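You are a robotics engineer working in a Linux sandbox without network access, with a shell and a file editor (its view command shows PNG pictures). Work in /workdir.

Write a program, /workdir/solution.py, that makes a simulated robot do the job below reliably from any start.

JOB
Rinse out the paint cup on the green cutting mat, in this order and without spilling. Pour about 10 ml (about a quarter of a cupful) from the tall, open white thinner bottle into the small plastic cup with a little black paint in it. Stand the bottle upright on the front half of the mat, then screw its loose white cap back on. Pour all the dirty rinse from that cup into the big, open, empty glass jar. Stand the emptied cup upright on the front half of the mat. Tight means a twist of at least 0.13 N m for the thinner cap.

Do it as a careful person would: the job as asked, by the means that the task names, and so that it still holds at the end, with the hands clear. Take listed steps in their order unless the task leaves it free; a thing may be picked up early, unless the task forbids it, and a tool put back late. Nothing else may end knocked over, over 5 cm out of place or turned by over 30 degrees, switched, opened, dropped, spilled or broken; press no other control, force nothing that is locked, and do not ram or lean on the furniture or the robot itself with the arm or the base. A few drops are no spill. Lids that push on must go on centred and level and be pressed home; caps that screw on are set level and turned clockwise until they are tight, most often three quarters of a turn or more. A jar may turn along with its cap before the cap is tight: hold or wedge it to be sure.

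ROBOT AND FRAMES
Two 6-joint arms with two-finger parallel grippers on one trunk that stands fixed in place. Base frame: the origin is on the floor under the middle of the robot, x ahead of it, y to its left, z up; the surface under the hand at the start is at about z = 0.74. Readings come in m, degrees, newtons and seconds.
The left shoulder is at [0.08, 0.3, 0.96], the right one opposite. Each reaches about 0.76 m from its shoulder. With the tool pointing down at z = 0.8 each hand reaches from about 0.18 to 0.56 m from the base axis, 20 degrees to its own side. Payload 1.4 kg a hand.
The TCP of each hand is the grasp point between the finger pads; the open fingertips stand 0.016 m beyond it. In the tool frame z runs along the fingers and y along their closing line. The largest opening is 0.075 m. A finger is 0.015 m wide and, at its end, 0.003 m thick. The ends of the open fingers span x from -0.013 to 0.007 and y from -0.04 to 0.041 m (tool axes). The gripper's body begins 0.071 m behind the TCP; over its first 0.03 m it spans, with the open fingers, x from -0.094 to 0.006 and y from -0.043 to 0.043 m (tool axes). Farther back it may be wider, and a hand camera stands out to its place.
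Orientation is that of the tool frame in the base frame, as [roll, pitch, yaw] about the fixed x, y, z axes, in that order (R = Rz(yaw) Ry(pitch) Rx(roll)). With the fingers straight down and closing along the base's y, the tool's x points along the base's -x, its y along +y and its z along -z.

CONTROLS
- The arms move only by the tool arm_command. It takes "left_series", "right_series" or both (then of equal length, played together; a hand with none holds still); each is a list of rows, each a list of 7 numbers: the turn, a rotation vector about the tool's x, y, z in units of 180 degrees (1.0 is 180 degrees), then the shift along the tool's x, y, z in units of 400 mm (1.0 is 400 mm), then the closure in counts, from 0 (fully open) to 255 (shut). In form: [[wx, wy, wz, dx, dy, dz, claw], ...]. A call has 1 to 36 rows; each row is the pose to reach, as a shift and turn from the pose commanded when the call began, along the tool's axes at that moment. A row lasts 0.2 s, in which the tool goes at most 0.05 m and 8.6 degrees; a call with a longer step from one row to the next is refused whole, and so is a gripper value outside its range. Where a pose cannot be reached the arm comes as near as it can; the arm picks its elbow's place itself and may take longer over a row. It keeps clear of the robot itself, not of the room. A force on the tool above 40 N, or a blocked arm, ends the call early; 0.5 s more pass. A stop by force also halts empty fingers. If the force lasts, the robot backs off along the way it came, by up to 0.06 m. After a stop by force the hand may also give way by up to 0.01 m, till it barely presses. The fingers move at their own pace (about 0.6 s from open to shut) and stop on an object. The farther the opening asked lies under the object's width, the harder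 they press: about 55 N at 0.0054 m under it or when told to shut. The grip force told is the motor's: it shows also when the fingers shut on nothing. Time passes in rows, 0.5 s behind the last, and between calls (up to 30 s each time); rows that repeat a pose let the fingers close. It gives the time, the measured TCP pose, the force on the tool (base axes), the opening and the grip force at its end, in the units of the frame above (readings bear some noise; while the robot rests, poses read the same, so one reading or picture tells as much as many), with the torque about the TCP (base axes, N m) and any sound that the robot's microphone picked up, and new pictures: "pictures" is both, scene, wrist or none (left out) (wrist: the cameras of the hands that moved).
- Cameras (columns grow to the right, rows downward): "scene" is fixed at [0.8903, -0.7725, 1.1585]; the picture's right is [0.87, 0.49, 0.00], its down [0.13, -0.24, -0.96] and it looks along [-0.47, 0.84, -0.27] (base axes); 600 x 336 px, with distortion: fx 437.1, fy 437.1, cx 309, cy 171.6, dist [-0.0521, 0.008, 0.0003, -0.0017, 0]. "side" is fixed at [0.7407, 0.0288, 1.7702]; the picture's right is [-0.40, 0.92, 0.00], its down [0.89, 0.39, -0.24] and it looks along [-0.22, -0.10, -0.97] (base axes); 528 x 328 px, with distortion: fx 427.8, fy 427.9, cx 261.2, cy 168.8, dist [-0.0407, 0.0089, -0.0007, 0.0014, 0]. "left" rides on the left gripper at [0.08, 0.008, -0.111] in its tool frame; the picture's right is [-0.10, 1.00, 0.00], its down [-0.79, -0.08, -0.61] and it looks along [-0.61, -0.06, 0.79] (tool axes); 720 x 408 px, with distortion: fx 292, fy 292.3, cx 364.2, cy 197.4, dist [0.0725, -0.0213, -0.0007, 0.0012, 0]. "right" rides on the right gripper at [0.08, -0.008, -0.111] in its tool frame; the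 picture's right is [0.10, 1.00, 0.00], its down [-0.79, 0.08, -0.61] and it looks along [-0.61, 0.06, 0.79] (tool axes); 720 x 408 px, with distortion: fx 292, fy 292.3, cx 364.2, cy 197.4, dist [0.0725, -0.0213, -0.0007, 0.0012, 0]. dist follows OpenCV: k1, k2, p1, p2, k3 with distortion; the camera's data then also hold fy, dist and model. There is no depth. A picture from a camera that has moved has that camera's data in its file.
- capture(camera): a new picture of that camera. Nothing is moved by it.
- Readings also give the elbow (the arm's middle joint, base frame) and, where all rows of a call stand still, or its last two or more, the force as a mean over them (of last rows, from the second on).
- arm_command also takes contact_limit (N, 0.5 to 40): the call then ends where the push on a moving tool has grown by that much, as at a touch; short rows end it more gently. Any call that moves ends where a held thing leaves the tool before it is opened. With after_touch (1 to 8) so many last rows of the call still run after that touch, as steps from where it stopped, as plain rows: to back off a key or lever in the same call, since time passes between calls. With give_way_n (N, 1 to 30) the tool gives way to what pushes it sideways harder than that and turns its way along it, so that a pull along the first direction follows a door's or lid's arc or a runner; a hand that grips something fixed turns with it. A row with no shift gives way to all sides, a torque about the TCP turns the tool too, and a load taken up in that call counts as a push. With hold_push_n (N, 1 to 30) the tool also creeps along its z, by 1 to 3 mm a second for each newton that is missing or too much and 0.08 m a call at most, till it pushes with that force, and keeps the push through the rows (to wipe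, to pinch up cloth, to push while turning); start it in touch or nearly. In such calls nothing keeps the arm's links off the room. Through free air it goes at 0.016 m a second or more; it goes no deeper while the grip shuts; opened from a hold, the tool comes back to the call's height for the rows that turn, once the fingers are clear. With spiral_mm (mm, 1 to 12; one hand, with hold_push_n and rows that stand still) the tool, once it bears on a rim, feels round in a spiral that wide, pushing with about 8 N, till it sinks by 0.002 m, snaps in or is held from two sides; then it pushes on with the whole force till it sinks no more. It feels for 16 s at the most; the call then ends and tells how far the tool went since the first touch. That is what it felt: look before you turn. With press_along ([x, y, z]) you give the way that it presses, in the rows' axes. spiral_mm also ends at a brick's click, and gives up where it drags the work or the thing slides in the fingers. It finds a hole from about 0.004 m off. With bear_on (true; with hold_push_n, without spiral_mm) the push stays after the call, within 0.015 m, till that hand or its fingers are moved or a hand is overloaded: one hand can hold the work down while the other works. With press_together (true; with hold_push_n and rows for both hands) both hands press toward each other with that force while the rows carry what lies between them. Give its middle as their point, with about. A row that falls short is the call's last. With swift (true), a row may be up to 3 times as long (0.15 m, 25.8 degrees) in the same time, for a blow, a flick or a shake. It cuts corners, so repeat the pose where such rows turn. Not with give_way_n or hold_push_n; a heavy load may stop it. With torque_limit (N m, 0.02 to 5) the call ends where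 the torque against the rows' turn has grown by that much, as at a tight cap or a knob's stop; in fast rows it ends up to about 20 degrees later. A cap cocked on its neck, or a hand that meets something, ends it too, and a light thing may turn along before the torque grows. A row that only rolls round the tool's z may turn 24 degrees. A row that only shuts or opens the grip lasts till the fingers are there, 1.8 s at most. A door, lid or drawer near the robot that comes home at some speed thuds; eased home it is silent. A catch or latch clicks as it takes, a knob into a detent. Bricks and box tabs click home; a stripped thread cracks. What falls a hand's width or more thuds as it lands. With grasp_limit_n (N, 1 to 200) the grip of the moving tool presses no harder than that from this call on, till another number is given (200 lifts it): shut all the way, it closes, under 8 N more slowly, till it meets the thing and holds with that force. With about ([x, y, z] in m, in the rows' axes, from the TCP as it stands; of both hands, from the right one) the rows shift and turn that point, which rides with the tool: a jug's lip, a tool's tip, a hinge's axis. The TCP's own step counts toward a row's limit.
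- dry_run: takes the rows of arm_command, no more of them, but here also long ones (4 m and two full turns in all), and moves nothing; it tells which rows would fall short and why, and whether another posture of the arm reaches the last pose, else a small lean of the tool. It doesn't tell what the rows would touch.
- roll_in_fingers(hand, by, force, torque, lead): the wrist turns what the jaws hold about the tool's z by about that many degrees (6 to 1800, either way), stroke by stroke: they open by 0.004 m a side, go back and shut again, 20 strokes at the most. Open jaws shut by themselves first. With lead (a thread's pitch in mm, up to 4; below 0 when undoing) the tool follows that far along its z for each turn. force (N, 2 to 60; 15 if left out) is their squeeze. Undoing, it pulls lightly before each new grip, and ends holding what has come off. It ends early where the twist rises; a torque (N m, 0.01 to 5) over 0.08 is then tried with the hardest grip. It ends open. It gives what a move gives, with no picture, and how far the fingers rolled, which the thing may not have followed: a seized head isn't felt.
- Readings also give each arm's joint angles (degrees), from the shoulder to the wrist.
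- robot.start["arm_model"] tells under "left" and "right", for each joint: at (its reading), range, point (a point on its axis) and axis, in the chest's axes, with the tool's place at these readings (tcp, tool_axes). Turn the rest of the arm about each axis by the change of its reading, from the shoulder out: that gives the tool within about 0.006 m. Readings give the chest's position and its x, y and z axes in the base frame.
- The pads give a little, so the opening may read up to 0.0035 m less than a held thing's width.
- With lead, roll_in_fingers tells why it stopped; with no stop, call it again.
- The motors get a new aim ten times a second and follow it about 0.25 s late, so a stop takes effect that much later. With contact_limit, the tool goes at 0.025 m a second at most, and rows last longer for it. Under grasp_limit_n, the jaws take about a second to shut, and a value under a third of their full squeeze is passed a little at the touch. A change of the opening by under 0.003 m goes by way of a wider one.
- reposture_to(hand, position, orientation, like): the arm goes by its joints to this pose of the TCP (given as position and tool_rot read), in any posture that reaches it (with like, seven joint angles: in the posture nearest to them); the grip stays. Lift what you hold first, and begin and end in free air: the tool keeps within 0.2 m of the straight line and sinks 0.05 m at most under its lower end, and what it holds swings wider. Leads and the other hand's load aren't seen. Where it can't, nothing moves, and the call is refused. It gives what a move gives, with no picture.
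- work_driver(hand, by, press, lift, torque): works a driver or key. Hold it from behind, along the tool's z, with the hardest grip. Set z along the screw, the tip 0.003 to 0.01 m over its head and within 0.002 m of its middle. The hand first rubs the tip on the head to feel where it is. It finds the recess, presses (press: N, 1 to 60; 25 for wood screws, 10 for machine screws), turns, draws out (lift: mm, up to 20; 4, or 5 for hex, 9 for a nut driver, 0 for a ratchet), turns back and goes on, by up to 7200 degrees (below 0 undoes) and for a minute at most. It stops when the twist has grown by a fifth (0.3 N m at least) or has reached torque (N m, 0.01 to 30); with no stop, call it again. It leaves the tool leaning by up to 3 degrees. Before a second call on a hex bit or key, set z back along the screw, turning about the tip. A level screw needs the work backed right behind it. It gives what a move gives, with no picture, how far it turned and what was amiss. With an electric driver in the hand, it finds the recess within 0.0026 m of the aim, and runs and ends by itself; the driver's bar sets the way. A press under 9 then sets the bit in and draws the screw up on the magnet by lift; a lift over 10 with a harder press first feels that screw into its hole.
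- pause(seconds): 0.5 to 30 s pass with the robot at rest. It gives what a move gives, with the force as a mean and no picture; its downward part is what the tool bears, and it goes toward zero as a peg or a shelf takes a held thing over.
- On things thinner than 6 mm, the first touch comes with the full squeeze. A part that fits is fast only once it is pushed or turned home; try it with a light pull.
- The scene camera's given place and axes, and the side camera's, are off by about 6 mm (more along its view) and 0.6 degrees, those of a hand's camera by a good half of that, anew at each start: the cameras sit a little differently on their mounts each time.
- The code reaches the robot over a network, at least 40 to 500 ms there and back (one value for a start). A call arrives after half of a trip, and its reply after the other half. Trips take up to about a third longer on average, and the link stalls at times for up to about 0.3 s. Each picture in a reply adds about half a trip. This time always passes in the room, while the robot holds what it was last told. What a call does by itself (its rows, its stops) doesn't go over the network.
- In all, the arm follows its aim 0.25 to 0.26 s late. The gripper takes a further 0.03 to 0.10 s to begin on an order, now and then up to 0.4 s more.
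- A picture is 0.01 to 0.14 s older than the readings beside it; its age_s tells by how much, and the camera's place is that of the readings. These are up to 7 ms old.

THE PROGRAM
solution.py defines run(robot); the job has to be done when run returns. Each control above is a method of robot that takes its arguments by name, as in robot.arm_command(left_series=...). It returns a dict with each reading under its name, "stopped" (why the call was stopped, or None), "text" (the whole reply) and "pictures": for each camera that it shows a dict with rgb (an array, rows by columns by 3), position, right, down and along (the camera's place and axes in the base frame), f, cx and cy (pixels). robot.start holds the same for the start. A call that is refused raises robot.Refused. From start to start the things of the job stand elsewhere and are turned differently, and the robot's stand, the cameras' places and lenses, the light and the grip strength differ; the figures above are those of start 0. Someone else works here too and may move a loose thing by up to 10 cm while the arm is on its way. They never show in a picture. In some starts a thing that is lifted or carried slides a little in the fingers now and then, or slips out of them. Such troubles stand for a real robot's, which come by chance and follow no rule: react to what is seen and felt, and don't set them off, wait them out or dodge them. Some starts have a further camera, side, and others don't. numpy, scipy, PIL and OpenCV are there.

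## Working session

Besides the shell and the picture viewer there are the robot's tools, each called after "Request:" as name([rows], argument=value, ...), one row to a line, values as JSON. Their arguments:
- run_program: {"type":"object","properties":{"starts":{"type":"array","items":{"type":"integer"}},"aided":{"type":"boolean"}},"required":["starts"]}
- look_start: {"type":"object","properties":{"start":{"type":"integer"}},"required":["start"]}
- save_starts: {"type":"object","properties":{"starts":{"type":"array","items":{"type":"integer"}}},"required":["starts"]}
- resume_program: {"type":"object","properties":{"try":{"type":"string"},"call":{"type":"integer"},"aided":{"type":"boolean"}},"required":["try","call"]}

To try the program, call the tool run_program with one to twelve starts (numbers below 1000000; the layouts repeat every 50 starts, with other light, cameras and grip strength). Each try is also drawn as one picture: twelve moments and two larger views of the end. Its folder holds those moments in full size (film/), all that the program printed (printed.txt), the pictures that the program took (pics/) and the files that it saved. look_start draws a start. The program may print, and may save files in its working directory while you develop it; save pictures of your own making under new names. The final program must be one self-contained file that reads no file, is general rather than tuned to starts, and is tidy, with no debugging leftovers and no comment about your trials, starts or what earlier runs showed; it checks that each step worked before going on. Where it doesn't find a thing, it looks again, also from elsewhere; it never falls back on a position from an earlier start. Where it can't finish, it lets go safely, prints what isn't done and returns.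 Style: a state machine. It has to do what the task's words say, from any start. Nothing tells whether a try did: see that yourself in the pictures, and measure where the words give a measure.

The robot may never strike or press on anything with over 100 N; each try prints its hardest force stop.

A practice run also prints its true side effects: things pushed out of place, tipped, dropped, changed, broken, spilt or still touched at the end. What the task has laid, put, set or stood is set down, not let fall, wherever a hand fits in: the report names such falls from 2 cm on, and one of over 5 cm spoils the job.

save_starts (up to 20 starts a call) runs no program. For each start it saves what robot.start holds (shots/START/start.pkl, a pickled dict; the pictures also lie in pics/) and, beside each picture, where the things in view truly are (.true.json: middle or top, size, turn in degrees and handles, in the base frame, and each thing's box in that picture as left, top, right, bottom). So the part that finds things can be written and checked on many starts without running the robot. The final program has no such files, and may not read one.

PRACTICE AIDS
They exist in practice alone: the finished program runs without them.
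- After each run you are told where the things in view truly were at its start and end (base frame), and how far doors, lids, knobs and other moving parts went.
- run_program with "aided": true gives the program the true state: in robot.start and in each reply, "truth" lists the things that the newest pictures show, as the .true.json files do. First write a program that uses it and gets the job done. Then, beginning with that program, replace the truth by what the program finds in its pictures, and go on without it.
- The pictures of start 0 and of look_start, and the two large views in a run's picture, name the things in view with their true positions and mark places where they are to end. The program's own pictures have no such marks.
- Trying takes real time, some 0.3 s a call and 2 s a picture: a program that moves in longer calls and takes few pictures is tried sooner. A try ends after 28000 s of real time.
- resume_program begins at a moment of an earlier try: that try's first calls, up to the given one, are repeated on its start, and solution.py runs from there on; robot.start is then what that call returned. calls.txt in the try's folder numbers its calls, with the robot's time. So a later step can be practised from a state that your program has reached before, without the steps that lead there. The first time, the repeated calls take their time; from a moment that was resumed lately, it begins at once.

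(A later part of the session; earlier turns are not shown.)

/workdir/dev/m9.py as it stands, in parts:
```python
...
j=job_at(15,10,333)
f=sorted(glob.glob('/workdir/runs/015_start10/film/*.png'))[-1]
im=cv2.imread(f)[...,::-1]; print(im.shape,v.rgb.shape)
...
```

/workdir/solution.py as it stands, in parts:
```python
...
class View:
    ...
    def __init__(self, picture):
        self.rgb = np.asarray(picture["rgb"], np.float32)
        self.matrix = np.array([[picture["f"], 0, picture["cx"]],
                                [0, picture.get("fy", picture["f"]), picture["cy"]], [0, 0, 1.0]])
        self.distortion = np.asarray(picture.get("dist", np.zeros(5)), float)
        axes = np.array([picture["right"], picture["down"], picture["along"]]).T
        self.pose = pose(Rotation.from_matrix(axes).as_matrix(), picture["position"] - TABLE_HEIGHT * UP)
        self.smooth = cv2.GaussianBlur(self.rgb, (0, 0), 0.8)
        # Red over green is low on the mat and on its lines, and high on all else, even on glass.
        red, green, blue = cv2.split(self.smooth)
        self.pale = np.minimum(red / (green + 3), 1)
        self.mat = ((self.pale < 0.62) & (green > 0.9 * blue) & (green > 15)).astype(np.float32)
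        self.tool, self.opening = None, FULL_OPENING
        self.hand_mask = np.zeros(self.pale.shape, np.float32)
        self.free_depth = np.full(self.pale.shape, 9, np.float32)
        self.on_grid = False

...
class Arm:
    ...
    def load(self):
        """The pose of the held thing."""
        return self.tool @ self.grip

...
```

Request:
run_program(starts=[821,823,824,826,830,831,833,836,837,838,840,841])

```text
start 821: the program ran to its end; ended at 514 s after 286 calls; force stops 0; side effects: none; picture: runs/050_start821/film.png
truly, at the start (base frame, m): thinner bottle middle [0.593, -0.017, 0.831], turned -134.0 degrees; paint cup middle [0.472, 0.148, 0.761], turned 79.0 degrees; green cutting mat top [0.49, -0.1, 0.742], turned -90.0 degrees; waste jar middle [0.395, -0.145, 0.788], turned 109.0 degrees; spare airbrush middle [0.498, -0.418, 0.82], turned 162.0 degrees; spare airbrush middle [0.466, 0.452, 0.829], turned -68.0 degrees; spare airbrush holder middle [0.467, 0.438, 0.793], turned -90.0 degrees; spare airbrush middle [0.545, -0.418, 0.82], turned 162.0 degrees; bottle cap middle [0.572, 0.414, 0.868], turned -90.0 degrees; pipette middle [0.485, -0.143, 0.746], turned 88.0 degrees; water bottle middle [0.572, 0.414, 0.807], turned -90.0 degrees; cotton wad middle [0.575, -0.256, 0.75]; spare airbrush middle [0.596, -0.418, 0.82], turned 162.0 degrees; airbrush cup lid middle [0.414, 0.098, 0.745], turned -90.0 degrees; paint cap middle [0.627, -0.361, 0.788], turned -142.0 degrees; bottle cap middle [0.6, 0.465, 0.908], turned -82.0 degrees
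truly, at the end (base frame, m): thinner bottle middle [0.402, -0.3, 0.831], turned 118.0 degrees; paint cup middle [0.4, -0.023, 0.761], turned 35.0 degrees; green cutting mat top [0.49, -0.1, 0.742], turned -90.0 degrees; waste jar middle [0.395, -0.145, 0.788], turned 109.0 degrees; thinner cap middle [0.402, -0.3, 0.915], turned -9.0 degrees; spare airbrush middle [0.466, 0.452, 0.829], turned -68.0 degrees; spare airbrush middle [0.498, -0.418, 0.82], turned 162.0 degrees; bottle cap middle [0.572, 0.414, 0.868], turned -90.0 degrees; spare airbrush holder middle [0.467, 0.438, 0.793], turned -90.0 degrees; spare airbrush middle [0.545, -0.418, 0.82], turned 162.0 degrees; bottle cap middle [0.6, 0.465, 0.908], turned -82.0 degrees; water bottle middle [0.572, 0.414, 0.807], turned -90.0 degrees; pipette middle [0.485, -0.143, 0.746], turned 88.0 degrees; airbrush cup lid middle [0.414, 0.098, 0.745], turned -90.0 degrees; spare airbrush middle [0.596, -0.418, 0.82], turned 162.0 degrees; airbrush middle [0.445, -0.608, 0.827], turned -76.0 degrees
truly, parts that move: pipette bulb slides from 0 (shut) to 5 (open) mm: -0 at the start, -0 to -0 on the way, -0 at the end; beige stick's clip lever turns from 0 (shut) to 20 (open) degrees: -0 at the start, -0 to -0 on the way, -0 at the end; red clamp lever turns from 0 (shut) to 40 (open) degrees: -0 at the start, -0 to -0 on the way, -0 at the end; grey clamp lever turns from 0 (shut) to 40 (open) degrees: -0 at the start, -0 to -0 on the way, -0 at the end; grey clamp lever turns from 0 (shut) to 40 (open) degrees: -0 at the start, -0 to -0 on the way, -0 at the end; silver stick's clip lever turns from 0 (shut) to 20 (open) degrees: -0 at the start, -0 to -0 on the way, -0 at the end; grey clamp lever turns from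 0 (shut) to 40 (open) degrees: -0 at the start, -0 to -0 on the way, -0 at the end; grey clamp lever turns from 0 (shut) to 40 (open) degrees: -0 at the start, -0 to -0 on the way, -0 at the end
The cup holds 9.6 ml of thinner.
All steps are done.

start 823: the program ran to its end; ended at 574 s after 295 calls; force stops 0; side effects: none; picture: runs/050_start823/film.png
truly, at the start (base frame, m): thinner bottle middle [0.689, -0.003, 0.831], turned 147.0 degrees; paint cup middle [0.571, 0.072, 0.761], turned -110.0 degrees; green cutting mat top [0.59, -0.1, 0.742], turned -90.0 degrees; waste jar middle [0.503, -0.117, 0.788], turned 91.0 degrees; spare airbrush middle [0.566, 0.452, 0.829], turned -68.0 degrees; spare airbrush holder middle [0.567, 0.438, 0.793], turned -90.0 degrees; spare airbrush middle [0.598, -0.418, 0.82], turned 162.0 degrees; pipette bulb middle [0.583, -0.202, 0.754], slid to -0.0 (shut 0.0, open 0.005); pipette middle [0.585, -0.143, 0.746], turned 88.0 degrees; airbrush cup lid middle [0.514, 0.098, 0.745], turned -90.0 degrees; spare airbrush middle [0.645, -0.418, 0.82], turned 162.0 degrees; bottle cap middle [0.672, 0.414, 0.868], turned -90.0 degrees; water bottle middle [0.672, 0.414, 0.807], turned -90.0 degrees; cotton wad middle [0.675, -0.256, 0.75]; spare airbrush middle [0.696, -0.418, 0.82], turned 162.0 degrees; airbrush holder middle [0.523, -0.596, 0.791], turned -90.0 degrees
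truly, at the end (base frame, m): thinner bottle middle [0.504, -0.001, 0.831], turned -177.0 degrees; paint cup middle [0.595, 0.066, 0.761], turned -114.0 degrees; green cutting mat top [0.59, -0.1, 0.742], turned -90.0 degrees; waste jar middle [0.503, -0.117, 0.788], turned 91.0 degrees; spare airbrush middle [0.566, 0.452, 0.829], turned -68.0 degrees; spare airbrush middle [0.598, -0.418, 0.82], turned 162.0 degrees; thinner cap middle [0.504, -0.001, 0.915], turned -71.0 degrees; spare airbrush holder middle [0.567, 0.438, 0.793], turned -90.0 degrees; bottle cap middle [0.672, 0.414, 0.868], turned -90.0 degrees; spare airbrush middle [0.645, -0.418, 0.82], turned 162.0 degrees; airbrush cup lid middle [0.514, 0.098, 0.745], turned -90.0 degrees; airbrush middle [0.545, -0.608, 0.827], turned -76.0 degrees; pipette middle [0.585, -0.143, 0.746], turned 88.0 degrees; bottle cap middle [0.7, 0.465, 0.908], turned -82.0 degrees
truly, parts that move: pipette bulb slides from 0 (shut) to 5 (open) mm: -0 at the start, -0 to -0 on the way, -0 at the end; airbrush trigger slides from 0 (shut) to 4 (open) mm: -0 at the start, -0 to -0 on the way, -0 at the end; red clamp lever turns from 0 (shut) to 40 (open) degrees: -0 at the start, -0 to -0 on the way, -0 at the end; grey clamp lever turns from 0 (shut) to 40 (open) degrees: -0 at the start, -0 to -0 on the way, -0 at the end; silver stick's clip lever turns from 0 (shut) to 20 (open) degrees: -0 at the start, -0 to -0 on the way, -0 at the end; beige stick's clip lever turns from 0 (shut) to 20 (open) degrees: -0 at the start, -0 to -0 on the way, -0 at the end; grey clamp lever turns from 0 (shut) to 40 (open) degrees: -0 at the start, -0 to -0 on the way, -0 at the end; grey clamp lever turns from 0 (shut) to 40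 (open) degrees: -0 at the start, -0 to -0 on the way, -0 at the end
The cup holds 9.6 ml of thinner.
All steps are done.

start 824: the program ran to its end; ended at 584 s after 337 calls; force stops 0; side effects: none; picture: runs/050_start824/film.png
truly, at the start (base frame, m): thinner bottle middle [0.603, 0.029, 0.831], turned -96.0 degrees; paint cup middle [0.478, 0.197, 0.761], turned -87.0 degrees; green cutting mat top [0.49, -0.05, 0.742], turned -90.0 degrees; waste jar middle [0.395, -0.111, 0.788], turned -50.0 degrees; spare airbrush middle [0.498, -0.368, 0.82], turned 162.0 degrees; spare airbrush middle [0.545, -0.368, 0.82], turned 162.0 degrees; airbrush cup lid middle [0.414, 0.148, 0.745], turned -90.0 degrees; pipette bulb middle [0.483, -0.152, 0.754], slid to -0.0 (shut 0.0, open 0.005); spare airbrush middle [0.596, -0.368, 0.82], turned 162.0 degrees; spare airbrush middle [0.466, 0.502, 0.829], turned -68.0 degrees; bottle cap middle [0.572, 0.464, 0.868], turned -90.0 degrees; spare airbrush holder middle [0.467, 0.488, 0.793], turned -90.0 degrees; cotton wad middle [0.575, -0.206, 0.75]; pipette middle [0.485, -0.093, 0.746], turned 88.0 degrees; paint cap middle [0.627, -0.311, 0.788], turned -142.0 degrees; water bottle middle [0.572, 0.464, 0.807], turned -90.0 degrees
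truly, at the end (base frame, m): thinner bottle middle [0.407, 0.074, 0.831], turned -124.0 degrees; paint cup middle [0.553, -0.091, 0.761], turned -104.0 degrees; green cutting mat top [0.49, -0.05, 0.742], turned -90.0 degrees; waste jar middle [0.394, -0.112, 0.788], turned -50.0 degrees; thinner cap middle [0.407, 0.074, 0.915], turned -98.0 degrees; spare airbrush middle [0.498, -0.368, 0.82], turned 162.0 degrees; spare airbrush middle [0.466, 0.502, 0.829], turned -68.0 degrees; spare airbrush middle [0.545, -0.368, 0.82], turned 162.0 degrees; bottle cap middle [0.572, 0.464, 0.868], turned -90.0 degrees; airbrush middle [0.445, -0.558, 0.827], turned -76.0 degrees; airbrush cup lid middle [0.414, 0.148, 0.745], turned -90.0 degrees; spare airbrush holder middle [0.467, 0.488, 0.793], turned -90.0 degrees; spare airbrush middle [0.596, -0.368, 0.82], turned 162.0 degrees; bottle cap middle [0.6, 0.515, 0.908], turned -82.0 degrees; airbrush holder middle [0.423, -0.546, 0.791], turned -90.0 degrees; water bottle middle [0.572, 0.464, 0.807], turned -90.0 degrees
truly, parts that move: pipette bulb slides from 0 (shut) to 5 (open) mm: -0 at the start, -0 to -0 on the way, -0 at the end; beige stick's clip lever turns from 0 (shut) to 20 (open) degrees: -0 at the start, -0 to -0 on the way, -0 at the end; red clamp lever turns from 0 (shut) to 40 (open) degrees: -0 at the start, -0 to -0 on the way, -0 at the end; grey clamp lever turns from 0 (shut) to 40 (open) degrees: -0 at the start, -0 to -0 on the way, -0 at the end; grey clamp lever turns from 0 (shut) to 40 (open) degrees: -0 at the start, -0 to -0 on the way, -0 at the end; silver stick's clip lever turns from 0 (shut) to 20 (open) degrees: -0 at the start, -0 to -0 on the way, -0 at the end; grey clamp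 lever turns from 0 (shut) to 40 (open) degrees: -0 at the start, -0 to -0 on the way, -0 at the end; grey clamp lever turns from 0 (shut) to 40 (open) degrees: -0 at the start, -0 to -0 on the way, -0 at the end
The cup holds 10.0 ml of thinner.
All steps are done.

start 826: the program ran to its end; ended at 647 s after 294 calls; force stops 0; side effects: none; picture: runs/050_start826/film.png
truly, at the start (base frame, m): thinner bottle middle [0.66, 0.039, 0.831], turned -65.0 degrees; paint cup middle [0.528, 0.14, 0.761], turned -85.0 degrees; green cutting mat top [0.54, -0.05, 0.742], turned -90.0 degrees; waste jar middle [0.445, -0.098, 0.788], turned 60.0 degrees; spare airbrush middle [0.548, -0.368, 0.82], turned 162.0 degrees; airbrush cup lid middle [0.464, 0.148, 0.745], turned -90.0 degrees; spare airbrush middle [0.595, -0.368, 0.82], turned 162.0 degrees; spare airbrush middle [0.516, 0.502, 0.829], turned -68.0 degrees; spare airbrush holder middle [0.517, 0.488, 0.793], turned -90.0 degrees; pipette middle [0.535, -0.093, 0.746], turned 88.0 degrees; spare airbrush middle [0.646, -0.368, 0.82], turned 162.0 degrees; bottle cap middle [0.622, 0.464, 0.868], turned -90.0 degrees; cotton wad middle [0.625, -0.206, 0.75]; airbrush middle [0.495, -0.558, 0.827], turned -76.0 degrees; airbrush holder middle [0.473, -0.546, 0.791], turned -90.0 degrees; water bottle middle [0.622, 0.464, 0.807], turned -90.0 degrees
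truly, at the end (base frame, m): thinner bottle middle [0.457, -0.221, 0.831], turned -155.0 degrees; paint cup middle [0.45, 0.011, 0.761], turned -150.0 degrees; green cutting mat top [0.54, -0.05, 0.742], turned -90.0 degrees; waste jar middle [0.445, -0.098, 0.788], turned 60.0 degrees; thinner cap middle [0.457, -0.221, 0.915], turned 14.0 degrees; spare airbrush middle [0.548, -0.368, 0.82], turned 162.0 degrees; spare airbrush middle [0.516, 0.502, 0.829], turned -68.0 degrees; spare airbrush middle [0.595, -0.368, 0.82], turned 162.0 degrees; airbrush middle [0.495, -0.558, 0.827], turned -76.0 degrees; airbrush cup lid middle [0.464, 0.148, 0.745], turned -90.0 degrees; bottle cap middle [0.622, 0.464, 0.868], turned -90.0 degrees; spare airbrush holder middle [0.517, 0.488, 0.793], turned -90.0 degrees; airbrush holder middle [0.473, -0.546, 0.791], turned -90.0 degrees; spare airbrush middle [0.646, -0.368, 0.82], turned 162.0 degrees; bottle cap middle [0.65, 0.515, 0.908], turned -82.0 degrees; pipette middle [0.535, -0.093, 0.746], turned 88.0 degrees
truly, parts that move: pipette bulb slides from 0 (shut) to 5 (open) mm: -0 at the start, -0 to -0 on the way, -0 at the end; beige stick's clip lever turns from 0 (shut) to 20 (open) degrees: -0 at the start, -0 to -0 on the way, -0 at the end; red clamp lever turns from 0 (shut) to 40 (open) degrees: -0 at the start, -0 to -0 on the way, -0 at the end; grey clamp lever turns from 0 (shut) to 40 (open) degrees: -0 at the start, -0 to -0 on the way, -0 at the end; silver stick's clip lever turns from 0 (shut) to 20 (open) degrees: -0 at the start, -0 to -0 on the way, -0 at the end; grey clamp lever turns from 0 (shut) to 40 (open) degrees: -0 at the start, -0 to -0 on the way, -0 at the end; grey clamp lever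 turns from 0 (shut) to 40 (open) degrees: -0 at the start, -0 to -0 on the way, -0 at the end; airbrush trigger slides from 0 (shut) to 4 (open) mm: -0 at the start, -0 to -0 on the way, -0 at the end
The cup holds 10.0 ml of thinner.
All steps are done.

start 830: the program ran to its end; ended at 544 s after 285 calls; force stops 0; side effects: none; picture: runs/050_start830/film.png
truly, at the start (base frame, m): thinner bottle middle [0.641, -0.007, 0.831], turned 5.0 degrees; paint cup middle [0.513, 0.081, 0.761], turned -2.0 degrees; green cutting mat top [0.54, -0.1, 0.742], turned -90.0 degrees; waste jar middle [0.46, -0.135, 0.788], turned -18.0 degrees; spare airbrush middle [0.548, -0.418, 0.82], turned 162.0 degrees; spare airbrush middle [0.516, 0.452, 0.829], turned -68.0 degrees; spare airbrush holder middle [0.517, 0.438, 0.793], turned -90.0 degrees; pipette middle [0.535, -0.143, 0.746], turned 88.0 degrees; spare airbrush middle [0.595, -0.418, 0.82], turned 162.0 degrees; bottle cap middle [0.622, 0.414, 0.868], turned -90.0 degrees; airbrush cup lid middle [0.464, 0.098, 0.745], turned -90.0 degrees; cotton wad middle [0.625, -0.256, 0.75]; water bottle middle [0.622, 0.414, 0.807], turned -90.0 degrees; spare airbrush middle [0.646, -0.418, 0.82], turned 162.0 degrees; paint cap middle [0.677, -0.361, 0.788], turned -142.0 degrees; bottle cap middle [0.65, 0.465, 0.908], turned -82.0 degrees
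truly, at the end (base frame, m): thinner bottle middle [0.455, -0.269, 0.831], turned 30.0 degrees; paint cup middle [0.451, -0.023, 0.761], turned 1.0 degrees; green cutting mat top [0.54, -0.1, 0.742], turned -90.0 degrees; waste jar middle [0.46, -0.135, 0.788], turned -18.0 degrees; thinner cap middle [0.455, -0.269, 0.915], turned -5.0 degrees; spare airbrush middle [0.516, 0.452, 0.829], turned -68.0 degrees; spare airbrush middle [0.548, -0.418, 0.82], turned 162.0 degrees; spare airbrush holder middle [0.517, 0.438, 0.793], turned -90.0 degrees; bottle cap middle [0.622, 0.414, 0.868], turned -90.0 degrees; spare airbrush middle [0.595, -0.418, 0.82], turned 162.0 degrees; bottle cap middle [0.65, 0.465, 0.908], turned -82.0 degrees; airbrush cup lid middle [0.464, 0.098, 0.745], turned -90.0 degrees; airbrush middle [0.495, -0.608, 0.827], turned -76.0 degrees; pipette middle [0.535, -0.143, 0.746], turned 88.0 degrees; water bottle middle [0.622, 0.414, 0.807], turned -90.0 degrees; spare airbrush middle [0.646, -0.418, 0.82], turned 162.0 degrees
truly, parts that move: beige stick's clip lever turns from 0 (shut) to 20 (open) degrees: -0 at the start, -0 to -0 on the way, -0 at the end; pipette bulb slides from 0 (shut) to 5 (open) mm: -0 at the start, -0 to -0 on the way, -0 at the end; red clamp lever turns from 0 (shut) to 40 (open) degrees: -0 at the start, -0 to -0 on the way, -0 at the end; grey clamp lever turns from 0 (shut) to 40 (open) degrees: -0 at the start, -0 to -0 on the way, -0 at the end; silver stick's clip lever turns from 0 (shut) to 20 (open) degrees: -0 at the start, -0 to -0 on the way, -0 at the end; grey clamp lever turns from 0 (shut) to 40 (open) degrees: -0 at the start, -0 to -0 on the way, -0 at the end; grey clamp lever turns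 from 0 (shut) to 40 (open) degrees: -0 at the start, -0 to -0 on the way, -0 at the end; grey clamp lever turns from 0 (shut) to 40 (open) degrees: -0 at the start, -0 to -0 on the way, -0 at the end
The cup holds 8.5 ml of thinner.
All steps are done.

start 831: the program ran to its end; ended at 479 s after 277 calls; force stops 0; side effects: none; picture: runs/050_start831/film.png
truly, at the start (base frame, m): thinner bottle middle [0.634, -0.002, 0.831], turned -138.0 degrees; paint cup middle [0.529, 0.125, 0.761], turned 105.0 degrees; green cutting mat top [0.54, -0.1, 0.742], turned -90.0 degrees; waste jar middle [0.442, -0.019, 0.788], turned -175.0 degrees; spare airbrush middle [0.516, 0.452, 0.829], turned -68.0 degrees; spare airbrush middle [0.548, -0.418, 0.82], turned 162.0 degrees; spare airbrush holder middle [0.517, 0.438, 0.793], turned -90.0 degrees; pipette middle [0.535, -0.143, 0.746], turned 88.0 degrees; spare airbrush middle [0.595, -0.418, 0.82], turned 162.0 degrees; bottle cap middle [0.622, 0.414, 0.868], turned -90.0 degrees; airbrush cup lid middle [0.464, 0.098, 0.745], turned -90.0 degrees; water bottle middle [0.622, 0.414, 0.807], turned -90.0 degrees; cotton wad middle [0.625, -0.256, 0.75]; spare airbrush middle [0.646, -0.418, 0.82], turned 162.0 degrees; bottle cap middle [0.65, 0.465, 0.908], turned -82.0 degrees; paint cap middle [0.677, -0.361, 0.788], turned -142.0 degrees
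truly, at the end (base frame, m): thinner bottle middle [0.473, -0.192, 0.831], turned 164.0 degrees; paint cup middle [0.525, 0.097, 0.761], turned 83.0 degrees; green cutting mat top [0.54, -0.1, 0.742], turned -90.0 degrees; waste jar middle [0.442, -0.019, 0.788], turned -175.0 degrees; thinner cap middle [0.473, -0.192, 0.915], turned -12.0 degrees; spare airbrush middle [0.516, 0.452, 0.829], turned -68.0 degrees; spare airbrush middle [0.548, -0.418, 0.82], turned 162.0 degrees; spare airbrush holder middle [0.517, 0.438, 0.793], turned -90.0 degrees; bottle cap middle [0.622, 0.414, 0.868], turned -90.0 degrees; spare airbrush middle [0.595, -0.418, 0.82], turned 162.0 degrees; bottle cap middle [0.65, 0.465, 0.908], turned -82.0 degrees; pipette middle [0.535, -0.143, 0.746], turned 88.0 degrees; airbrush cup lid middle [0.464, 0.098, 0.745], turned -90.0 degrees; airbrush middle [0.495, -0.608, 0.827], turned -76.0 degrees; water bottle middle [0.622, 0.414, 0.807], turned -90.0 degrees; spare airbrush middle [0.646, -0.418, 0.82], turned 162.0 degrees
truly, parts that move: pipette bulb slides from 0 (shut) to 5 (open) mm: -0 at the start, -0 to -0 on the way, -0 at the end; beige stick's clip lever turns from 0 (shut) to 20 (open) degrees: -0 at the start, -0 to -0 on the way, -0 at the end; red clamp lever turns from 0 (shut) to 40 (open) degrees: -0 at the start, -0 to -0 on the way, -0 at the end; grey clamp lever turns from 0 (shut) to 40 (open) degrees: -0 at the start, -0 to -0 on the way, -0 at the end; grey clamp lever turns from 0 (shut) to 40 (open) degrees: -0 at the start, -0 to -0 on the way, -0 at the end; silver stick's clip lever turns from 0 (shut) to 20 (open) degrees: -0 at the start, -0 to -0 on the way, -0 at the end; grey clamp lever turns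 from 0 (shut) to 40 (open) degrees: -0 at the start, -0 to -0 on the way, -0 at the end; grey clamp lever turns from 0 (shut) to 40 (open) degrees: -0 at the start, -0 to -0 on the way, -0 at the end
The cup holds 10.1 ml of thinner.
All steps are done.

start 833: the program ran to its end; ended at 542 s after 304 calls; force stops 0; side effects: none; picture: runs/050_start833/film.png
truly, at the start (base frame, m): thinner bottle middle [0.649, -0.014, 0.831], turned 18.0 degrees; paint cup middle [0.523, 0.141, 0.761], turned 52.0 degrees; green cutting mat top [0.54, -0.1, 0.742], turned -90.0 degrees; waste jar middle [0.447, -0.165, 0.788], turned -172.0 degrees; spare airbrush middle [0.516, 0.452, 0.829], turned -68.0 degrees; spare airbrush middle [0.548, -0.418, 0.82], turned 162.0 degrees; spare airbrush holder middle [0.517, 0.438, 0.793], turned -90.0 degrees; pipette middle [0.535, -0.143, 0.746], turned 88.0 degrees; spare airbrush middle [0.595, -0.418, 0.82], turned 162.0 degrees; bottle cap middle [0.622, 0.414, 0.868], turned -90.0 degrees; airbrush cup lid middle [0.464, 0.098, 0.745], turned -90.0 degrees; water bottle middle [0.622, 0.414, 0.807], turned -90.0 degrees; cotton wad middle [0.625, -0.256, 0.75]; spare airbrush middle [0.646, -0.418, 0.82], turned 162.0 degrees; bottle cap middle [0.65, 0.465, 0.908], turned -82.0 degrees; paint cap middle [0.677, -0.361, 0.788], turned -142.0 degrees
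truly, at the end (base frame, m): thinner bottle middle [0.459, -0.296, 0.831], turned -77.0 degrees; paint cup middle [0.45, -0.054, 0.761], turned 4.0 degrees; green cutting mat top [0.54, -0.1, 0.742], turned -90.0 degrees; waste jar middle [0.447, -0.165, 0.788], turned -172.0 degrees; thinner cap middle [0.459, -0.296, 0.915], turned 0.0 degrees; spare airbrush middle [0.516, 0.452, 0.829], turned -68.0 degrees; spare airbrush middle [0.548, -0.418, 0.82], turned 162.0 degrees; spare airbrush holder middle [0.517, 0.438, 0.793], turned -90.0 degrees; bottle cap middle [0.622, 0.414, 0.868], turned -90.0 degrees; spare airbrush middle [0.595, -0.418, 0.82], turned 162.0 degrees; pipette bulb middle [0.533, -0.202, 0.754], slid to -0.0 (shut 0.0, open 0.005); bottle cap middle [0.65, 0.465, 0.908], turned -82.0 degrees; airbrush cup lid middle [0.464, 0.098, 0.745], turned -90.0 degrees; pipette middle [0.535, -0.143, 0.746], turned 88.0 degrees; water bottle middle [0.622, 0.414, 0.807], turned -90.0 degrees; airbrush middle [0.495, -0.608, 0.827], turned -76.0 degrees
truly, parts that move: beige stick's clip lever turns from 0 (shut) to 20 (open) degrees: -0 at the start, -0 to -0 on the way, -0 at the end; pipette bulb slides from 0 (shut) to 5 (open) mm: -0 at the start, -0 to -0 on the way, -0 at the end; red clamp lever turns from 0 (shut) to 40 (open) degrees: -0 at the start, -0 to -0 on the way, -0 at the end; grey clamp lever turns from 0 (shut) to 40 (open) degrees: -0 at the start, -0 to -0 on the way, -0 at the end; grey clamp lever turns from 0 (shut) to 40 (open) degrees: -0 at the start, -0 to -0 on the way, -0 at the end; silver stick's clip lever turns from 0 (shut) to 20 (open) degrees: -0 at the start, -0 to -0 on the way, -0 at the end; grey clamp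 lever turns from 0 (shut) to 40 (open) degrees: -0 at the start, -0 to -0 on the way, -0 at the end; grey clamp lever turns from 0 (shut) to 40 (open) degrees: -0 at the start, -0 to -0 on the way, -0 at the end
The cup holds 11.0 ml of thinner.
All steps are done.

start 836: the program ran to its end; ended at 518 s after 327 calls; force stops 0; side effects: none; picture: runs/050_start836/film.png
truly, at the start (base frame, m): thinner bottle middle [0.697, -0.057, 0.831], turned 79.0 degrees; paint cup middle [0.57, 0.084, 0.761], turned 161.0 degrees; green cutting mat top [0.59, -0.15, 0.742], turned -90.0 degrees; waste jar middle [0.503, -0.226, 0.788], turned 5.0 degrees; spare airbrush middle [0.566, 0.402, 0.829], turned -68.0 degrees; spare airbrush holder middle [0.567, 0.388, 0.793], turned -90.0 degrees; pipette bulb middle [0.583, -0.252, 0.754], slid to -0.0 (shut 0.0, open 0.005); pipette middle [0.585, -0.193, 0.746], turned 88.0 degrees; spare airbrush middle [0.598, -0.468, 0.82], turned 162.0 degrees; bottle cap middle [0.672, 0.364, 0.868], turned -90.0 degrees; water bottle middle [0.672, 0.364, 0.807], turned -90.0 degrees; spare airbrush middle [0.645, -0.468, 0.82], turned 162.0 degrees; airbrush cup lid middle [0.514, 0.048, 0.745], turned -90.0 degrees; cotton wad middle [0.675, -0.306, 0.75]; thinner cap middle [0.64, -0.14, 0.75], turned -90.0 degrees; bottle cap middle [0.7, 0.415, 0.908], turned -82.0 degrees
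truly, at the end (base frame, m): thinner bottle middle [0.508, -0.047, 0.831], turned 81.0 degrees; paint cup middle [0.503, -0.329, 0.761], turned 164.0 degrees; green cutting mat top [0.59, -0.15, 0.742], turned -90.0 degrees; waste jar middle [0.503, -0.226, 0.788], turned 5.0 degrees; thinner cap middle [0.508, -0.047, 0.915], turned -16.0 degrees; spare airbrush middle [0.566, 0.402, 0.829], turned -68.0 degrees; spare airbrush holder middle [0.567, 0.388, 0.793], turned -90.0 degrees; spare airbrush middle [0.598, -0.468, 0.82], turned 162.0 degrees; pipette bulb middle [0.583, -0.252, 0.754], slid to -0.0 (shut 0.0, open 0.005); bottle cap middle [0.672, 0.364, 0.868], turned -90.0 degrees; pipette middle [0.585, -0.193, 0.746], turned 88.0 degrees; bottle cap middle [0.7, 0.415, 0.908], turned -82.0 degrees; spare airbrush middle [0.645, -0.468, 0.82], turned 162.0 degrees
truly, parts that move: pipette bulb slides from 0 (shut) to 5 (open) mm: -0 at the start, -0 to -0 on the way, -0 at the end; beige stick's clip lever turns from 0 (shut) to 20 (open) degrees: -0 at the start, -0 to -0 on the way, -0 at the end; red clamp lever turns from 0 (shut) to 40 (open) degrees: -0 at the start, -0 to -0 on the way, -0 at the end; grey clamp lever turns from 0 (shut) to 40 (open) degrees: -0 at the start, -0 to -0 on the way, -0 at the end; grey clamp lever turns from 0 (shut) to 40 (open) degrees: -0 at the start, -0 to -0 on the way, -0 at the end; silver stick's clip lever turns from 0 (shut) to 20 (open) degrees: -0 at the start, -0 to -0 on the way, -0 at the end; grey clamp lever turns from 0 (shut) to 40 (open) degrees: -0 at the start, -0 to -0 on the way, -0 at the end; grey clamp lever turns from 0 (shut) to 40 (open) degrees: -0 at the start, -0 to -0 on the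 way, -0 at the end
The cup holds 10.1 ml of thinner.
All steps are done.

start 837: the program ran to its end; ended at 532 s after 296 calls; force stops 0; side effects: none; picture: runs/050_start837/film.png
truly, at the start (base frame, m): thinner bottle middle [0.66, -0.014, 0.831], turned -172.0 degrees; paint cup middle [0.521, 0.106, 0.761], turned 65.0 degrees; green cutting mat top [0.54, -0.1, 0.742], turned -90.0 degrees; waste jar middle [0.442, -0.206, 0.788], turned 86.0 degrees; spare airbrush middle [0.548, -0.418, 0.82], turned 162.0 degrees; spare airbrush middle [0.516, 0.452, 0.829], turned -68.0 degrees; spare airbrush holder middle [0.517, 0.438, 0.793], turned -90.0 degrees; pipette middle [0.535, -0.143, 0.746], turned 88.0 degrees; spare airbrush middle [0.595, -0.418, 0.82], turned 162.0 degrees; bottle cap middle [0.622, 0.414, 0.868], turned -90.0 degrees; airbrush cup lid middle [0.464, 0.098, 0.745], turned -90.0 degrees; water bottle middle [0.622, 0.414, 0.807], turned -90.0 degrees; cotton wad middle [0.625, -0.256, 0.75]; spare airbrush middle [0.646, -0.418, 0.82], turned 162.0 degrees; paint cap middle [0.677, -0.361, 0.788], turned -142.0 degrees; bottle cap middle [0.65, 0.465, 0.908], turned -82.0 degrees
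truly, at the end (base frame, m): thinner bottle middle [0.455, -0.013, 0.831], turned -150.0 degrees; paint cup middle [0.599, -0.172, 0.761], turned 40.0 degrees; green cutting mat top [0.54, -0.1, 0.742], turned -90.0 degrees; waste jar middle [0.442, -0.206, 0.788], turned 86.0 degrees; spare airbrush middle [0.516, 0.452, 0.829], turned -68.0 degrees; thinner cap middle [0.455, -0.013, 0.915], turned -1.0 degrees; spare airbrush middle [0.548, -0.418, 0.82], turned 162.0 degrees; spare airbrush holder middle [0.517, 0.438, 0.793], turned -90.0 degrees; bottle cap middle [0.622, 0.414, 0.868], turned -90.0 degrees; spare airbrush middle [0.595, -0.418, 0.82], turned 162.0 degrees; bottle cap middle [0.65, 0.465, 0.908], turned -82.0 degrees; pipette middle [0.535, -0.143, 0.746], turned 88.0 degrees; airbrush cup lid middle [0.464, 0.098, 0.745], turned -90.0 degrees; airbrush middle [0.495, -0.608, 0.827], turned -76.0 degrees; water bottle middle [0.622, 0.414, 0.807], turned -90.0 degrees; spare airbrush middle [0.646, -0.418, 0.82], turned 162.0 degrees
truly, parts that move: beige stick's clip lever turns from 0 (shut) to 20 (open) degrees: -0 at the start, -0 to -0 on the way, -0 at the end; red clamp lever turns from 0 (shut) to 40 (open) degrees: -0 at the start, -0 to -0 on the way, -0 at the end; grey clamp lever turns from 0 (shut) to 40 (open) degrees: -0 at the start, -0 to -0 on the way, -0 at the end; pipette bulb slides from 0 (shut) to 5 (open) mm: -0 at the start, -0 to -0 on the way, -0 at the end; grey clamp lever turns from 0 (shut) to 40 (open) degrees: -0 at the start, -0 to -0 on the way, -0 at the end; grey clamp lever turns from 0 (shut) to 40 (open) degrees: -0 at the start, -0 to -0 on the way, -0 at the end; silver stick's clip lever turns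 from 0 (shut) to 20 (open) degrees: -0 at the start, -0 to -0 on the way, -0 at the end; grey clamp lever turns from 0 (shut) to 40 (open) degrees: -0 at the start, -0 to -0 on the way, -0 at the end
The cup holds 10.2 ml of thinner.
All steps are done.

start 838: the program ran to its end; ended at 560 s after 300 calls; force stops 0; side effects: none; picture: runs/050_start838/film.png
truly, at the start (base frame, m): thinner bottle middle [0.643, 0.033, 0.831], turned -134.0 degrees; paint cup middle [0.515, 0.137, 0.761], turned 81.0 degrees; green cutting mat top [0.54, -0.05, 0.742], turned -90.0 degrees; waste jar middle [0.454, -0.196, 0.788], turned -146.0 degrees; spare airbrush middle [0.548, -0.368, 0.82], turned 162.0 degrees; airbrush cup lid middle [0.464, 0.148, 0.745], turned -90.0 degrees; spare airbrush middle [0.595, -0.368, 0.82], turned 162.0 degrees; pipette bulb middle [0.533, -0.152, 0.754], slid to -0.0 (shut 0.0, open 0.005); spare airbrush middle [0.516, 0.502, 0.829], turned -68.0 degrees; spare airbrush holder middle [0.517, 0.488, 0.793], turned -90.0 degrees; pipette middle [0.535, -0.093, 0.746], turned 88.0 degrees; spare airbrush middle [0.646, -0.368, 0.82], turned 162.0 degrees; airbrush trigger middle [0.499, -0.557, 0.846], slid to -0.0 (shut 0.0, open 0.004); bottle cap middle [0.622, 0.464, 0.868], turned -90.0 degrees; cotton wad middle [0.625, -0.206, 0.75]; airbrush middle [0.495, -0.558, 0.827], turned -76.0 degrees
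truly, at the end (base frame, m): thinner bottle middle [0.458, 0.007, 0.831], turned -90.0 degrees; paint cup middle [0.601, -0.108, 0.761], turned 72.0 degrees; green cutting mat top [0.54, -0.05, 0.742], turned -90.0 degrees; waste jar middle [0.454, -0.196, 0.788], turned -146.0 degrees; spare airbrush middle [0.548, -0.368, 0.82], turned 162.0 degrees; thinner cap middle [0.458, 0.007, 0.915], turned -14.0 degrees; spare airbrush middle [0.516, 0.502, 0.829], turned -68.0 degrees; airbrush trigger middle [0.499, -0.557, 0.846], slid to -0.0 (shut 0.0, open 0.004); spare airbrush middle [0.595, -0.368, 0.82], turned 162.0 degrees; airbrush cup lid middle [0.464, 0.148, 0.745], turned -90.0 degrees; airbrush middle [0.495, -0.558, 0.827], turned -76.0 degrees; bottle cap middle [0.622, 0.464, 0.868], turned -90.0 degrees; spare airbrush holder middle [0.517, 0.488, 0.793], turned -90.0 degrees; airbrush holder middle [0.473, -0.546, 0.791], turned -90.0 degrees; spare airbrush middle [0.646, -0.368, 0.82], turned 162.0 degrees; bottle cap middle [0.65, 0.515, 0.908], turned -82.0 degrees
truly, parts that move: pipette bulb slides from 0 (shut) to 5 (open) mm: -0 at the start, -0 to -0 on the way, -0 at the end; airbrush trigger slides from 0 (shut) to 4 (open) mm: -0 at the start, -0 to -0 on the way, -0 at the end; beige stick's clip lever turns from 0 (shut) to 20 (open) degrees: -0 at the start, -0 to -0 on the way, -0 at the end; red clamp lever turns from 0 (shut) to 40 (open) degrees: -0 at the start, -0 to -0 on the way, -0 at the end; grey clamp lever turns from 0 (shut) to 40 (open) degrees: -0 at the start, -0 to -0 on the way, -0 at the end; grey clamp lever turns from 0 (shut) to 40 (open) degrees: -0 at the start, -0 to -0 on the way, -0 at the end; grey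 clamp lever turns from 0 (shut) to 40 (open) degrees: -0 at the start, -0 to -0 on the way, -0 at the end; silver stick's clip lever turns from 0 (shut) to 20 (open) degrees: -0 at the start, -0 to -0 on the way, -0 at the end
The cup holds 10.2 ml of thinner.
All steps are done.

start 840: the program ran to its end; ended at 602 s after 294 calls; force stops 0; side effects: none; picture: runs/050_start840/film.png
truly, at the start (base frame, m): thinner bottle middle [0.644, 0.04, 0.831], turned -18.0 degrees; paint cup middle [0.522, 0.17, 0.761], turned 1.0 degrees; green cutting mat top [0.54, -0.05, 0.742], turned -90.0 degrees; waste jar middle [0.45, -0.108, 0.788], turned -12.0 degrees; spare airbrush middle [0.548, -0.368, 0.82], turned 162.0 degrees; airbrush cup lid middle [0.464, 0.148, 0.745], turned -90.0 degrees; spare airbrush middle [0.595, -0.368, 0.82], turned 162.0 degrees; spare airbrush middle [0.516, 0.502, 0.829], turned -68.0 degrees; spare airbrush holder middle [0.517, 0.488, 0.793], turned -90.0 degrees; spare airbrush middle [0.646, -0.368, 0.82], turned 162.0 degrees; pipette middle [0.535, -0.093, 0.746], turned 88.0 degrees; airbrush trigger middle [0.499, -0.557, 0.846], slid to -0.0 (shut 0.0, open 0.004); airbrush middle [0.495, -0.558, 0.827], turned -76.0 degrees; bottle cap middle [0.622, 0.464, 0.868], turned -90.0 degrees; airbrush holder middle [0.473, -0.546, 0.791], turned -90.0 degrees; cotton wad middle [0.625, -0.206, 0.75]
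truly, at the end (base frame, m): thinner bottle middle [0.468, -0.247, 0.831], turned -109.0 degrees; paint cup middle [0.448, -0.004, 0.761], turned -67.0 degrees; green cutting mat top [0.54, -0.05, 0.742], turned -90.0 degrees; waste jar middle [0.45, -0.108, 0.788], turned -12.0 degrees; thinner cap middle [0.468, -0.247, 0.915], turned 3.0 degrees; spare airbrush middle [0.548, -0.368, 0.82], turned 162.0 degrees; spare airbrush middle [0.516, 0.502, 0.829], turned -68.0 degrees; spare airbrush middle [0.595, -0.368, 0.82], turned 162.0 degrees; airbrush cup lid middle [0.464, 0.148, 0.745], turned -90.0 degrees; airbrush middle [0.495, -0.558, 0.827], turned -76.0 degrees; bottle cap middle [0.622, 0.464, 0.868], turned -90.0 degrees; spare airbrush holder middle [0.517, 0.488, 0.793], turned -90.0 degrees; airbrush holder middle [0.473, -0.546, 0.791], turned -90.0 degrees; spare airbrush middle [0.646, -0.368, 0.82], turned 162.0 degrees; pipette middle [0.535, -0.093, 0.746], turned 88.0 degrees; bottle cap middle [0.65, 0.515, 0.908], turned -82.0 degrees
truly, parts that move: airbrush trigger slides from 0 (shut) to 4 (open) mm: -0 at the start, -0 to -0 on the way, -0 at the end; pipette bulb slides from 0 (shut) to 5 (open) mm: -0 at the start, -0 to -0 on the way, -0 at the end; beige stick's clip lever turns from 0 (shut) to 20 (open) degrees: -0 at the start, -0 to -0 on the way, -0 at the end; red clamp lever turns from 0 (shut) to 40 (open) degrees: -0 at the start, -0 to -0 on the way, -0 at the end; grey clamp lever turns from 0 (shut) to 40 (open) degrees: -0 at the start, -0 to -0 on the way, -0 at the end; grey clamp lever turns from 0 (shut) to 40 (open) degrees: -0 at the start, -0 to -0 on the way, -0 at the end; silver stick's clip lever turns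 from 0 (shut) to 20 (open) degrees: -0 at the start, -0 to -0 on the way, -0 at the end; grey clamp lever turns from 0 (shut) to 40 (open) degrees: -0 at the start, -0 to -0 on the way, -0 at the end
The cup holds 10.2 ml of thinner.
All steps are done.

start 841: the program ran to its end; ended at 508 s after 306 calls; force stops 0; side effects: none; picture: runs/050_start841/film.png
truly, at the start (base frame, m): thinner bottle middle [0.652, -0.068, 0.831], turned -128.0 degrees; paint cup middle [0.519, 0.053, 0.761], turned 162.0 degrees; green cutting mat top [0.54, -0.15, 0.742], turned -90.0 degrees; waste jar middle [0.437, -0.19, 0.788], turned 177.0 degrees; spare airbrush middle [0.516, 0.402, 0.829], turned -68.0 degrees; spare airbrush holder middle [0.517, 0.388, 0.793], turned -90.0 degrees; pipette bulb middle [0.533, -0.252, 0.754], slid to -0.0 (shut 0.0, open 0.005); pipette middle [0.535, -0.193, 0.746], turned 88.0 degrees; bottle cap middle [0.622, 0.364, 0.868], turned -90.0 degrees; spare airbrush middle [0.548, -0.468, 0.82], turned 162.0 degrees; water bottle middle [0.622, 0.364, 0.807], turned -90.0 degrees; cotton wad middle [0.625, -0.306, 0.75]; spare airbrush middle [0.595, -0.468, 0.82], turned 162.0 degrees; bottle cap middle [0.65, 0.415, 0.908], turned -82.0 degrees; thinner cap middle [0.59, -0.14, 0.75], turned -90.0 degrees; acrylic thinner bottle middle [0.65, 0.415, 0.827], turned -82.0 degrees
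truly, at the end (base frame, m): thinner bottle middle [0.457, -0.064, 0.831], turned -107.0 degrees; paint cup middle [0.453, -0.288, 0.761], turned -147.0 degrees; green cutting mat top [0.54, -0.15, 0.742], turned -90.0 degrees; waste jar middle [0.437, -0.19, 0.788], turned 177.0 degrees; thinner cap middle [0.457, -0.064, 0.915], turned -79.0 degrees; spare airbrush middle [0.516, 0.402, 0.829], turned -68.0 degrees; spare airbrush holder middle [0.517, 0.388, 0.793], turned -90.0 degrees; bottle cap middle [0.622, 0.364, 0.868], turned -90.0 degrees; spare airbrush middle [0.548, -0.468, 0.82], turned 162.0 degrees; pipette bulb middle [0.533, -0.252, 0.754], slid to -0.0 (shut 0.0, open 0.005); bottle cap middle [0.65, 0.415, 0.908], turned -82.0 degrees; pipette middle [0.535, -0.193, 0.746], turned 88.0 degrees; spare airbrush middle [0.595, -0.468, 0.82], turned 162.0 degrees; water bottle middle [0.622, 0.364, 0.807], turned -90.0 degrees; acrylic thinner bottle middle [0.65, 0.415, 0.827], turned -82.0 degrees; airbrush cup lid middle [0.464, 0.048, 0.745], turned -90.0 degrees
truly, parts that move: pipette bulb slides from 0 (shut) to 5 (open) mm: -0 at the start, -0 to -0 on the way, -0 at the end; beige stick's clip lever turns from 0 (shut) to 20 (open) degrees: -0 at the start, -0 to -0 on the way, -0 at the end; red clamp lever turns from 0 (shut) to 40 (open) degrees: -0 at the start, -0 to -0 on the way, -0 at the end; grey clamp lever turns from 0 (shut) to 40 (open) degrees: -0 at the start, -0 to -0 on the way, -0 at the end; silver stick's clip lever turns from 0 (shut) to 20 (open) degrees: -0 at the start, -0 to -0 on the way, -0 at the end; grey clamp lever turns from 0 (shut) to 40 (open) degrees: -0 at the start, -0 to -0 on the way, -0 at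 the end; grey clamp lever turns from 0 (shut) to 40 (open) degrees: -0 at the start, -0 to -0 on the way, -0 at the end; grey clamp lever turns from 0 (shut) to 40 (open) degrees: -0 at the start, -0 to -0 on the way, -0 at the end
The cup holds 9.8 ml of thinner.
All steps are done.
```

```bash
cd /workdir; cp solution.py dev/sol_050.py; rm -f v/a.png v/b.png; python3 - <<'E'
import cv2,numpy as np,glob,json
ims=[]
for d in sorted(glob.glob('runs/050_start*')):
    f=sorted(glob.glob(d+'/film/*.png'))[-1]; im=cv2.imread(f); h,w=im.shape[:2]
    im=cv2.resize(im[int(.42*h):,int(.2*w):int(.78*w)],(520,292),interpolation=cv2.INTER_CUBIC); cv2.putText(im,d[-3:],(3,18),0,0.6,(0,255,255),2); ims.append(im)
cv2.imwrite('v/a.png',np.vstack([np.hstack(ims[i:i+3]) for i in range(0,12,3)]))
# close looks into the cup: camera about 0.18 m over the mat, looking about 30 degrees down
for d in sorted(glob.glob('runs/050_start*')):
    out=[]
    for f in sorted(glob.glob(d+'/pics/*.json')):
        if 'true' in f or 'scene' in f or 'side' in f: continue
        j=json.load(open(f))
        if 0.89<j['position'][2]<0.945 and j['along'][2]<-0.42: out.append(f.split('/')[-1][:-5])
    print(d[-3:],out)
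E
```

```text
821 ['014_left', '123_left', '129_right', '265_left', '270_right', '319_right']
823 []
824 ['014_left', '157_left', '163_left', '308_left', '313_left', '367_right']
826 ['014_left', '089_right', '094_right', '099_right', '142_left', '279_left', '331_left']
830 ['014_left', '079_left', '084_left', '089_left', '093_left', '125_left', '131_right', '263_left', '317_right']
831 ['014_left', '130_left', '136_right', '253_left', '258_right', '307_left']
833 ['014_left', '137_left', '143_right', '285_left', '339_right']
836 ['014_left', '135_left', '308_left', '360_right']
837 ['014_left', '137_left', '142_right', '269_left', '329_right']
838 ['014_left', '045_left', '050_left', '056_left', '060_left', '065_left', '070_left', '075_left', '079_left', '084_left', '089_left', '094_left', '098_left', '103_left', '134_left', '139_right', '272_left', '305_right']
840 ['014_left', '142_left', '274_left', '328_right']
841 ['014_left', '132_left', '138_right', '282_left', '343_right']
```

View /workdir/v/a.png

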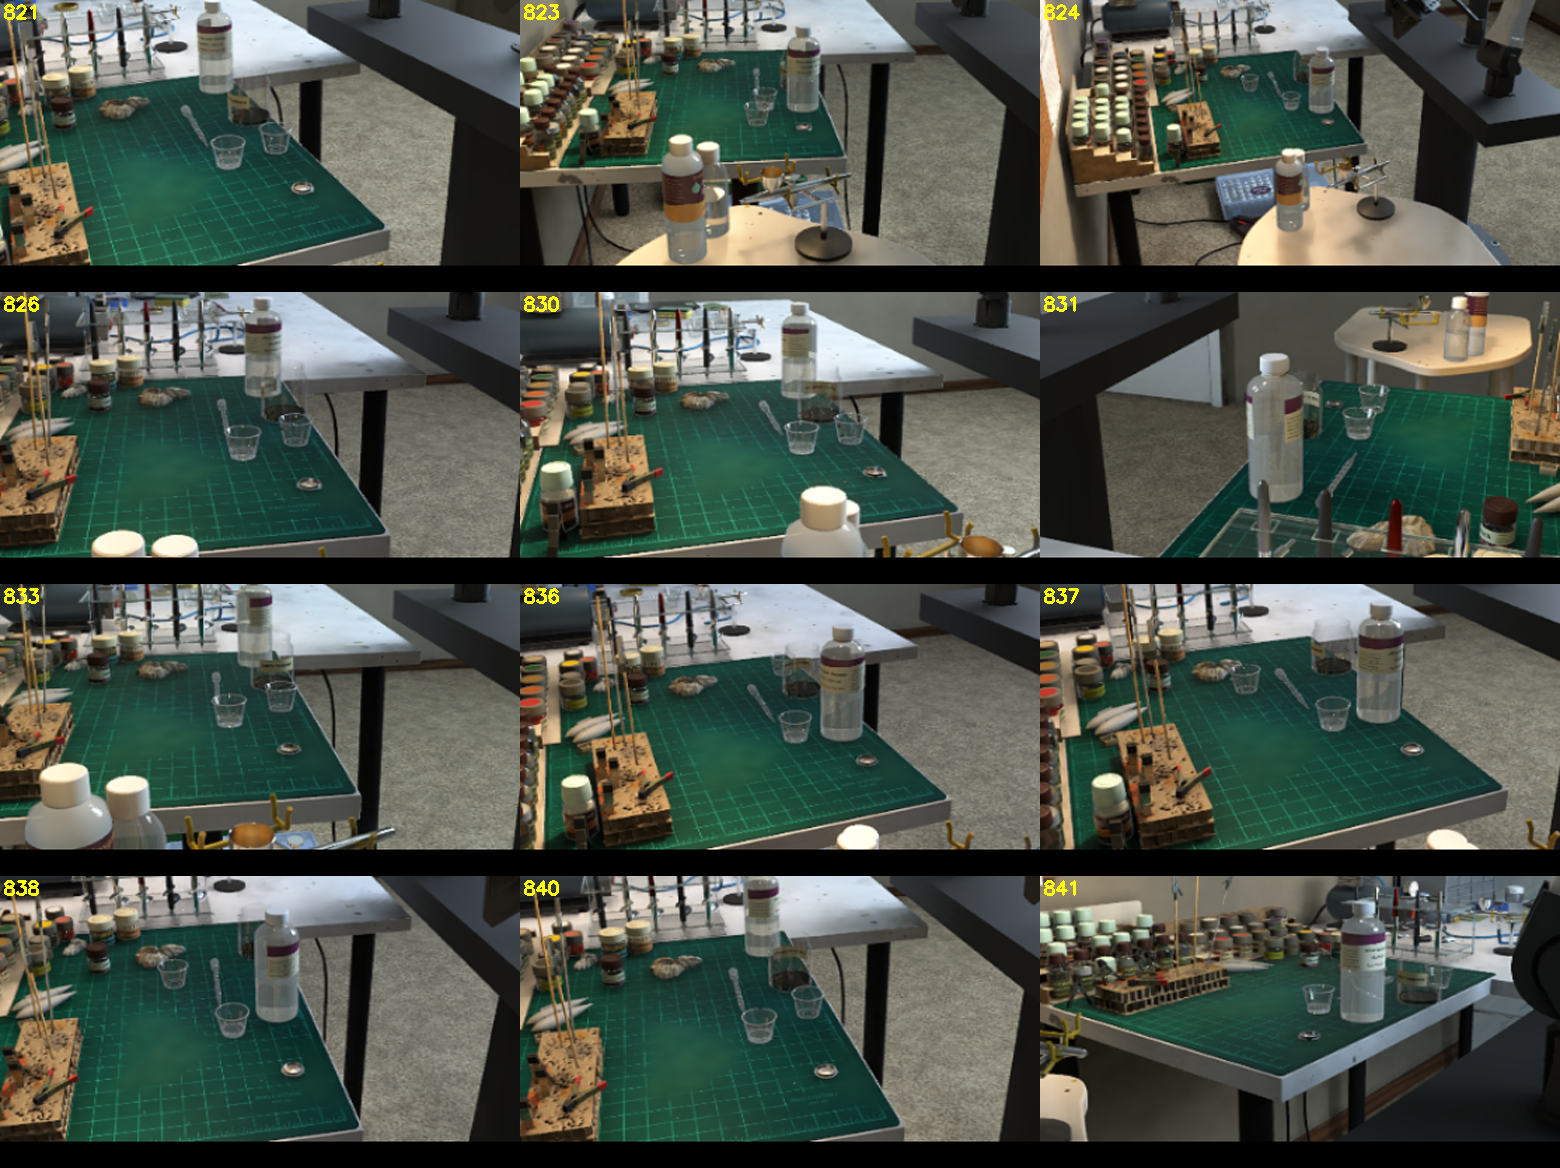

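```bash
cd /workdir; rm -f v/a.png; python3 - <<'E'
import cv2,numpy as np,glob,json
P={821:'123_left 319_right',824:'157_left 367_right',826:'142_left 331_left',830:'125_left 317_right',831:'130_left 307_left',833:'137_left 339_right',836:'135_left 360_right',837:'137_left 329_right',838:'134_left -',840:'142_left 328_right',841:'132_left 343_right',823:'- -'}
rows=[]
for s in sorted(P):
    d=f'runs/050_start{s}/pics/'; fs=sorted(f.split('/')[-1][:-4] for f in glob.glob(d+'*.png'))
    a,b=P[s].split(); p0=np.array(json.load(open(d+'014_left.json'))['position'])
    if a=='-': a=[f for f in fs if int(f[:3])>100 and np.linalg.norm(json.load(open(d+f+'.json'))['position']-p0)<0.06][0]
    if b=='-': b=fs[-3]
    r=[]
    for f in ('014_left',a,b):
        im=cv2.imread(d+f+'.png')[::-1,::-1][170:380,180:540].copy(); im=cv2.resize(im,(300,175)); cv2.putText(im,f'{s} {f}',(3,14),0,0.45,(0,255,255)); r.append(im)
    rows.append(np.hstack(r))
cv2.imwrite('v/a.png',np.vstack([np.hstack(rows[i:i+2]) for i in range(0,12,2)]))
E
```

```text
(no output)
```

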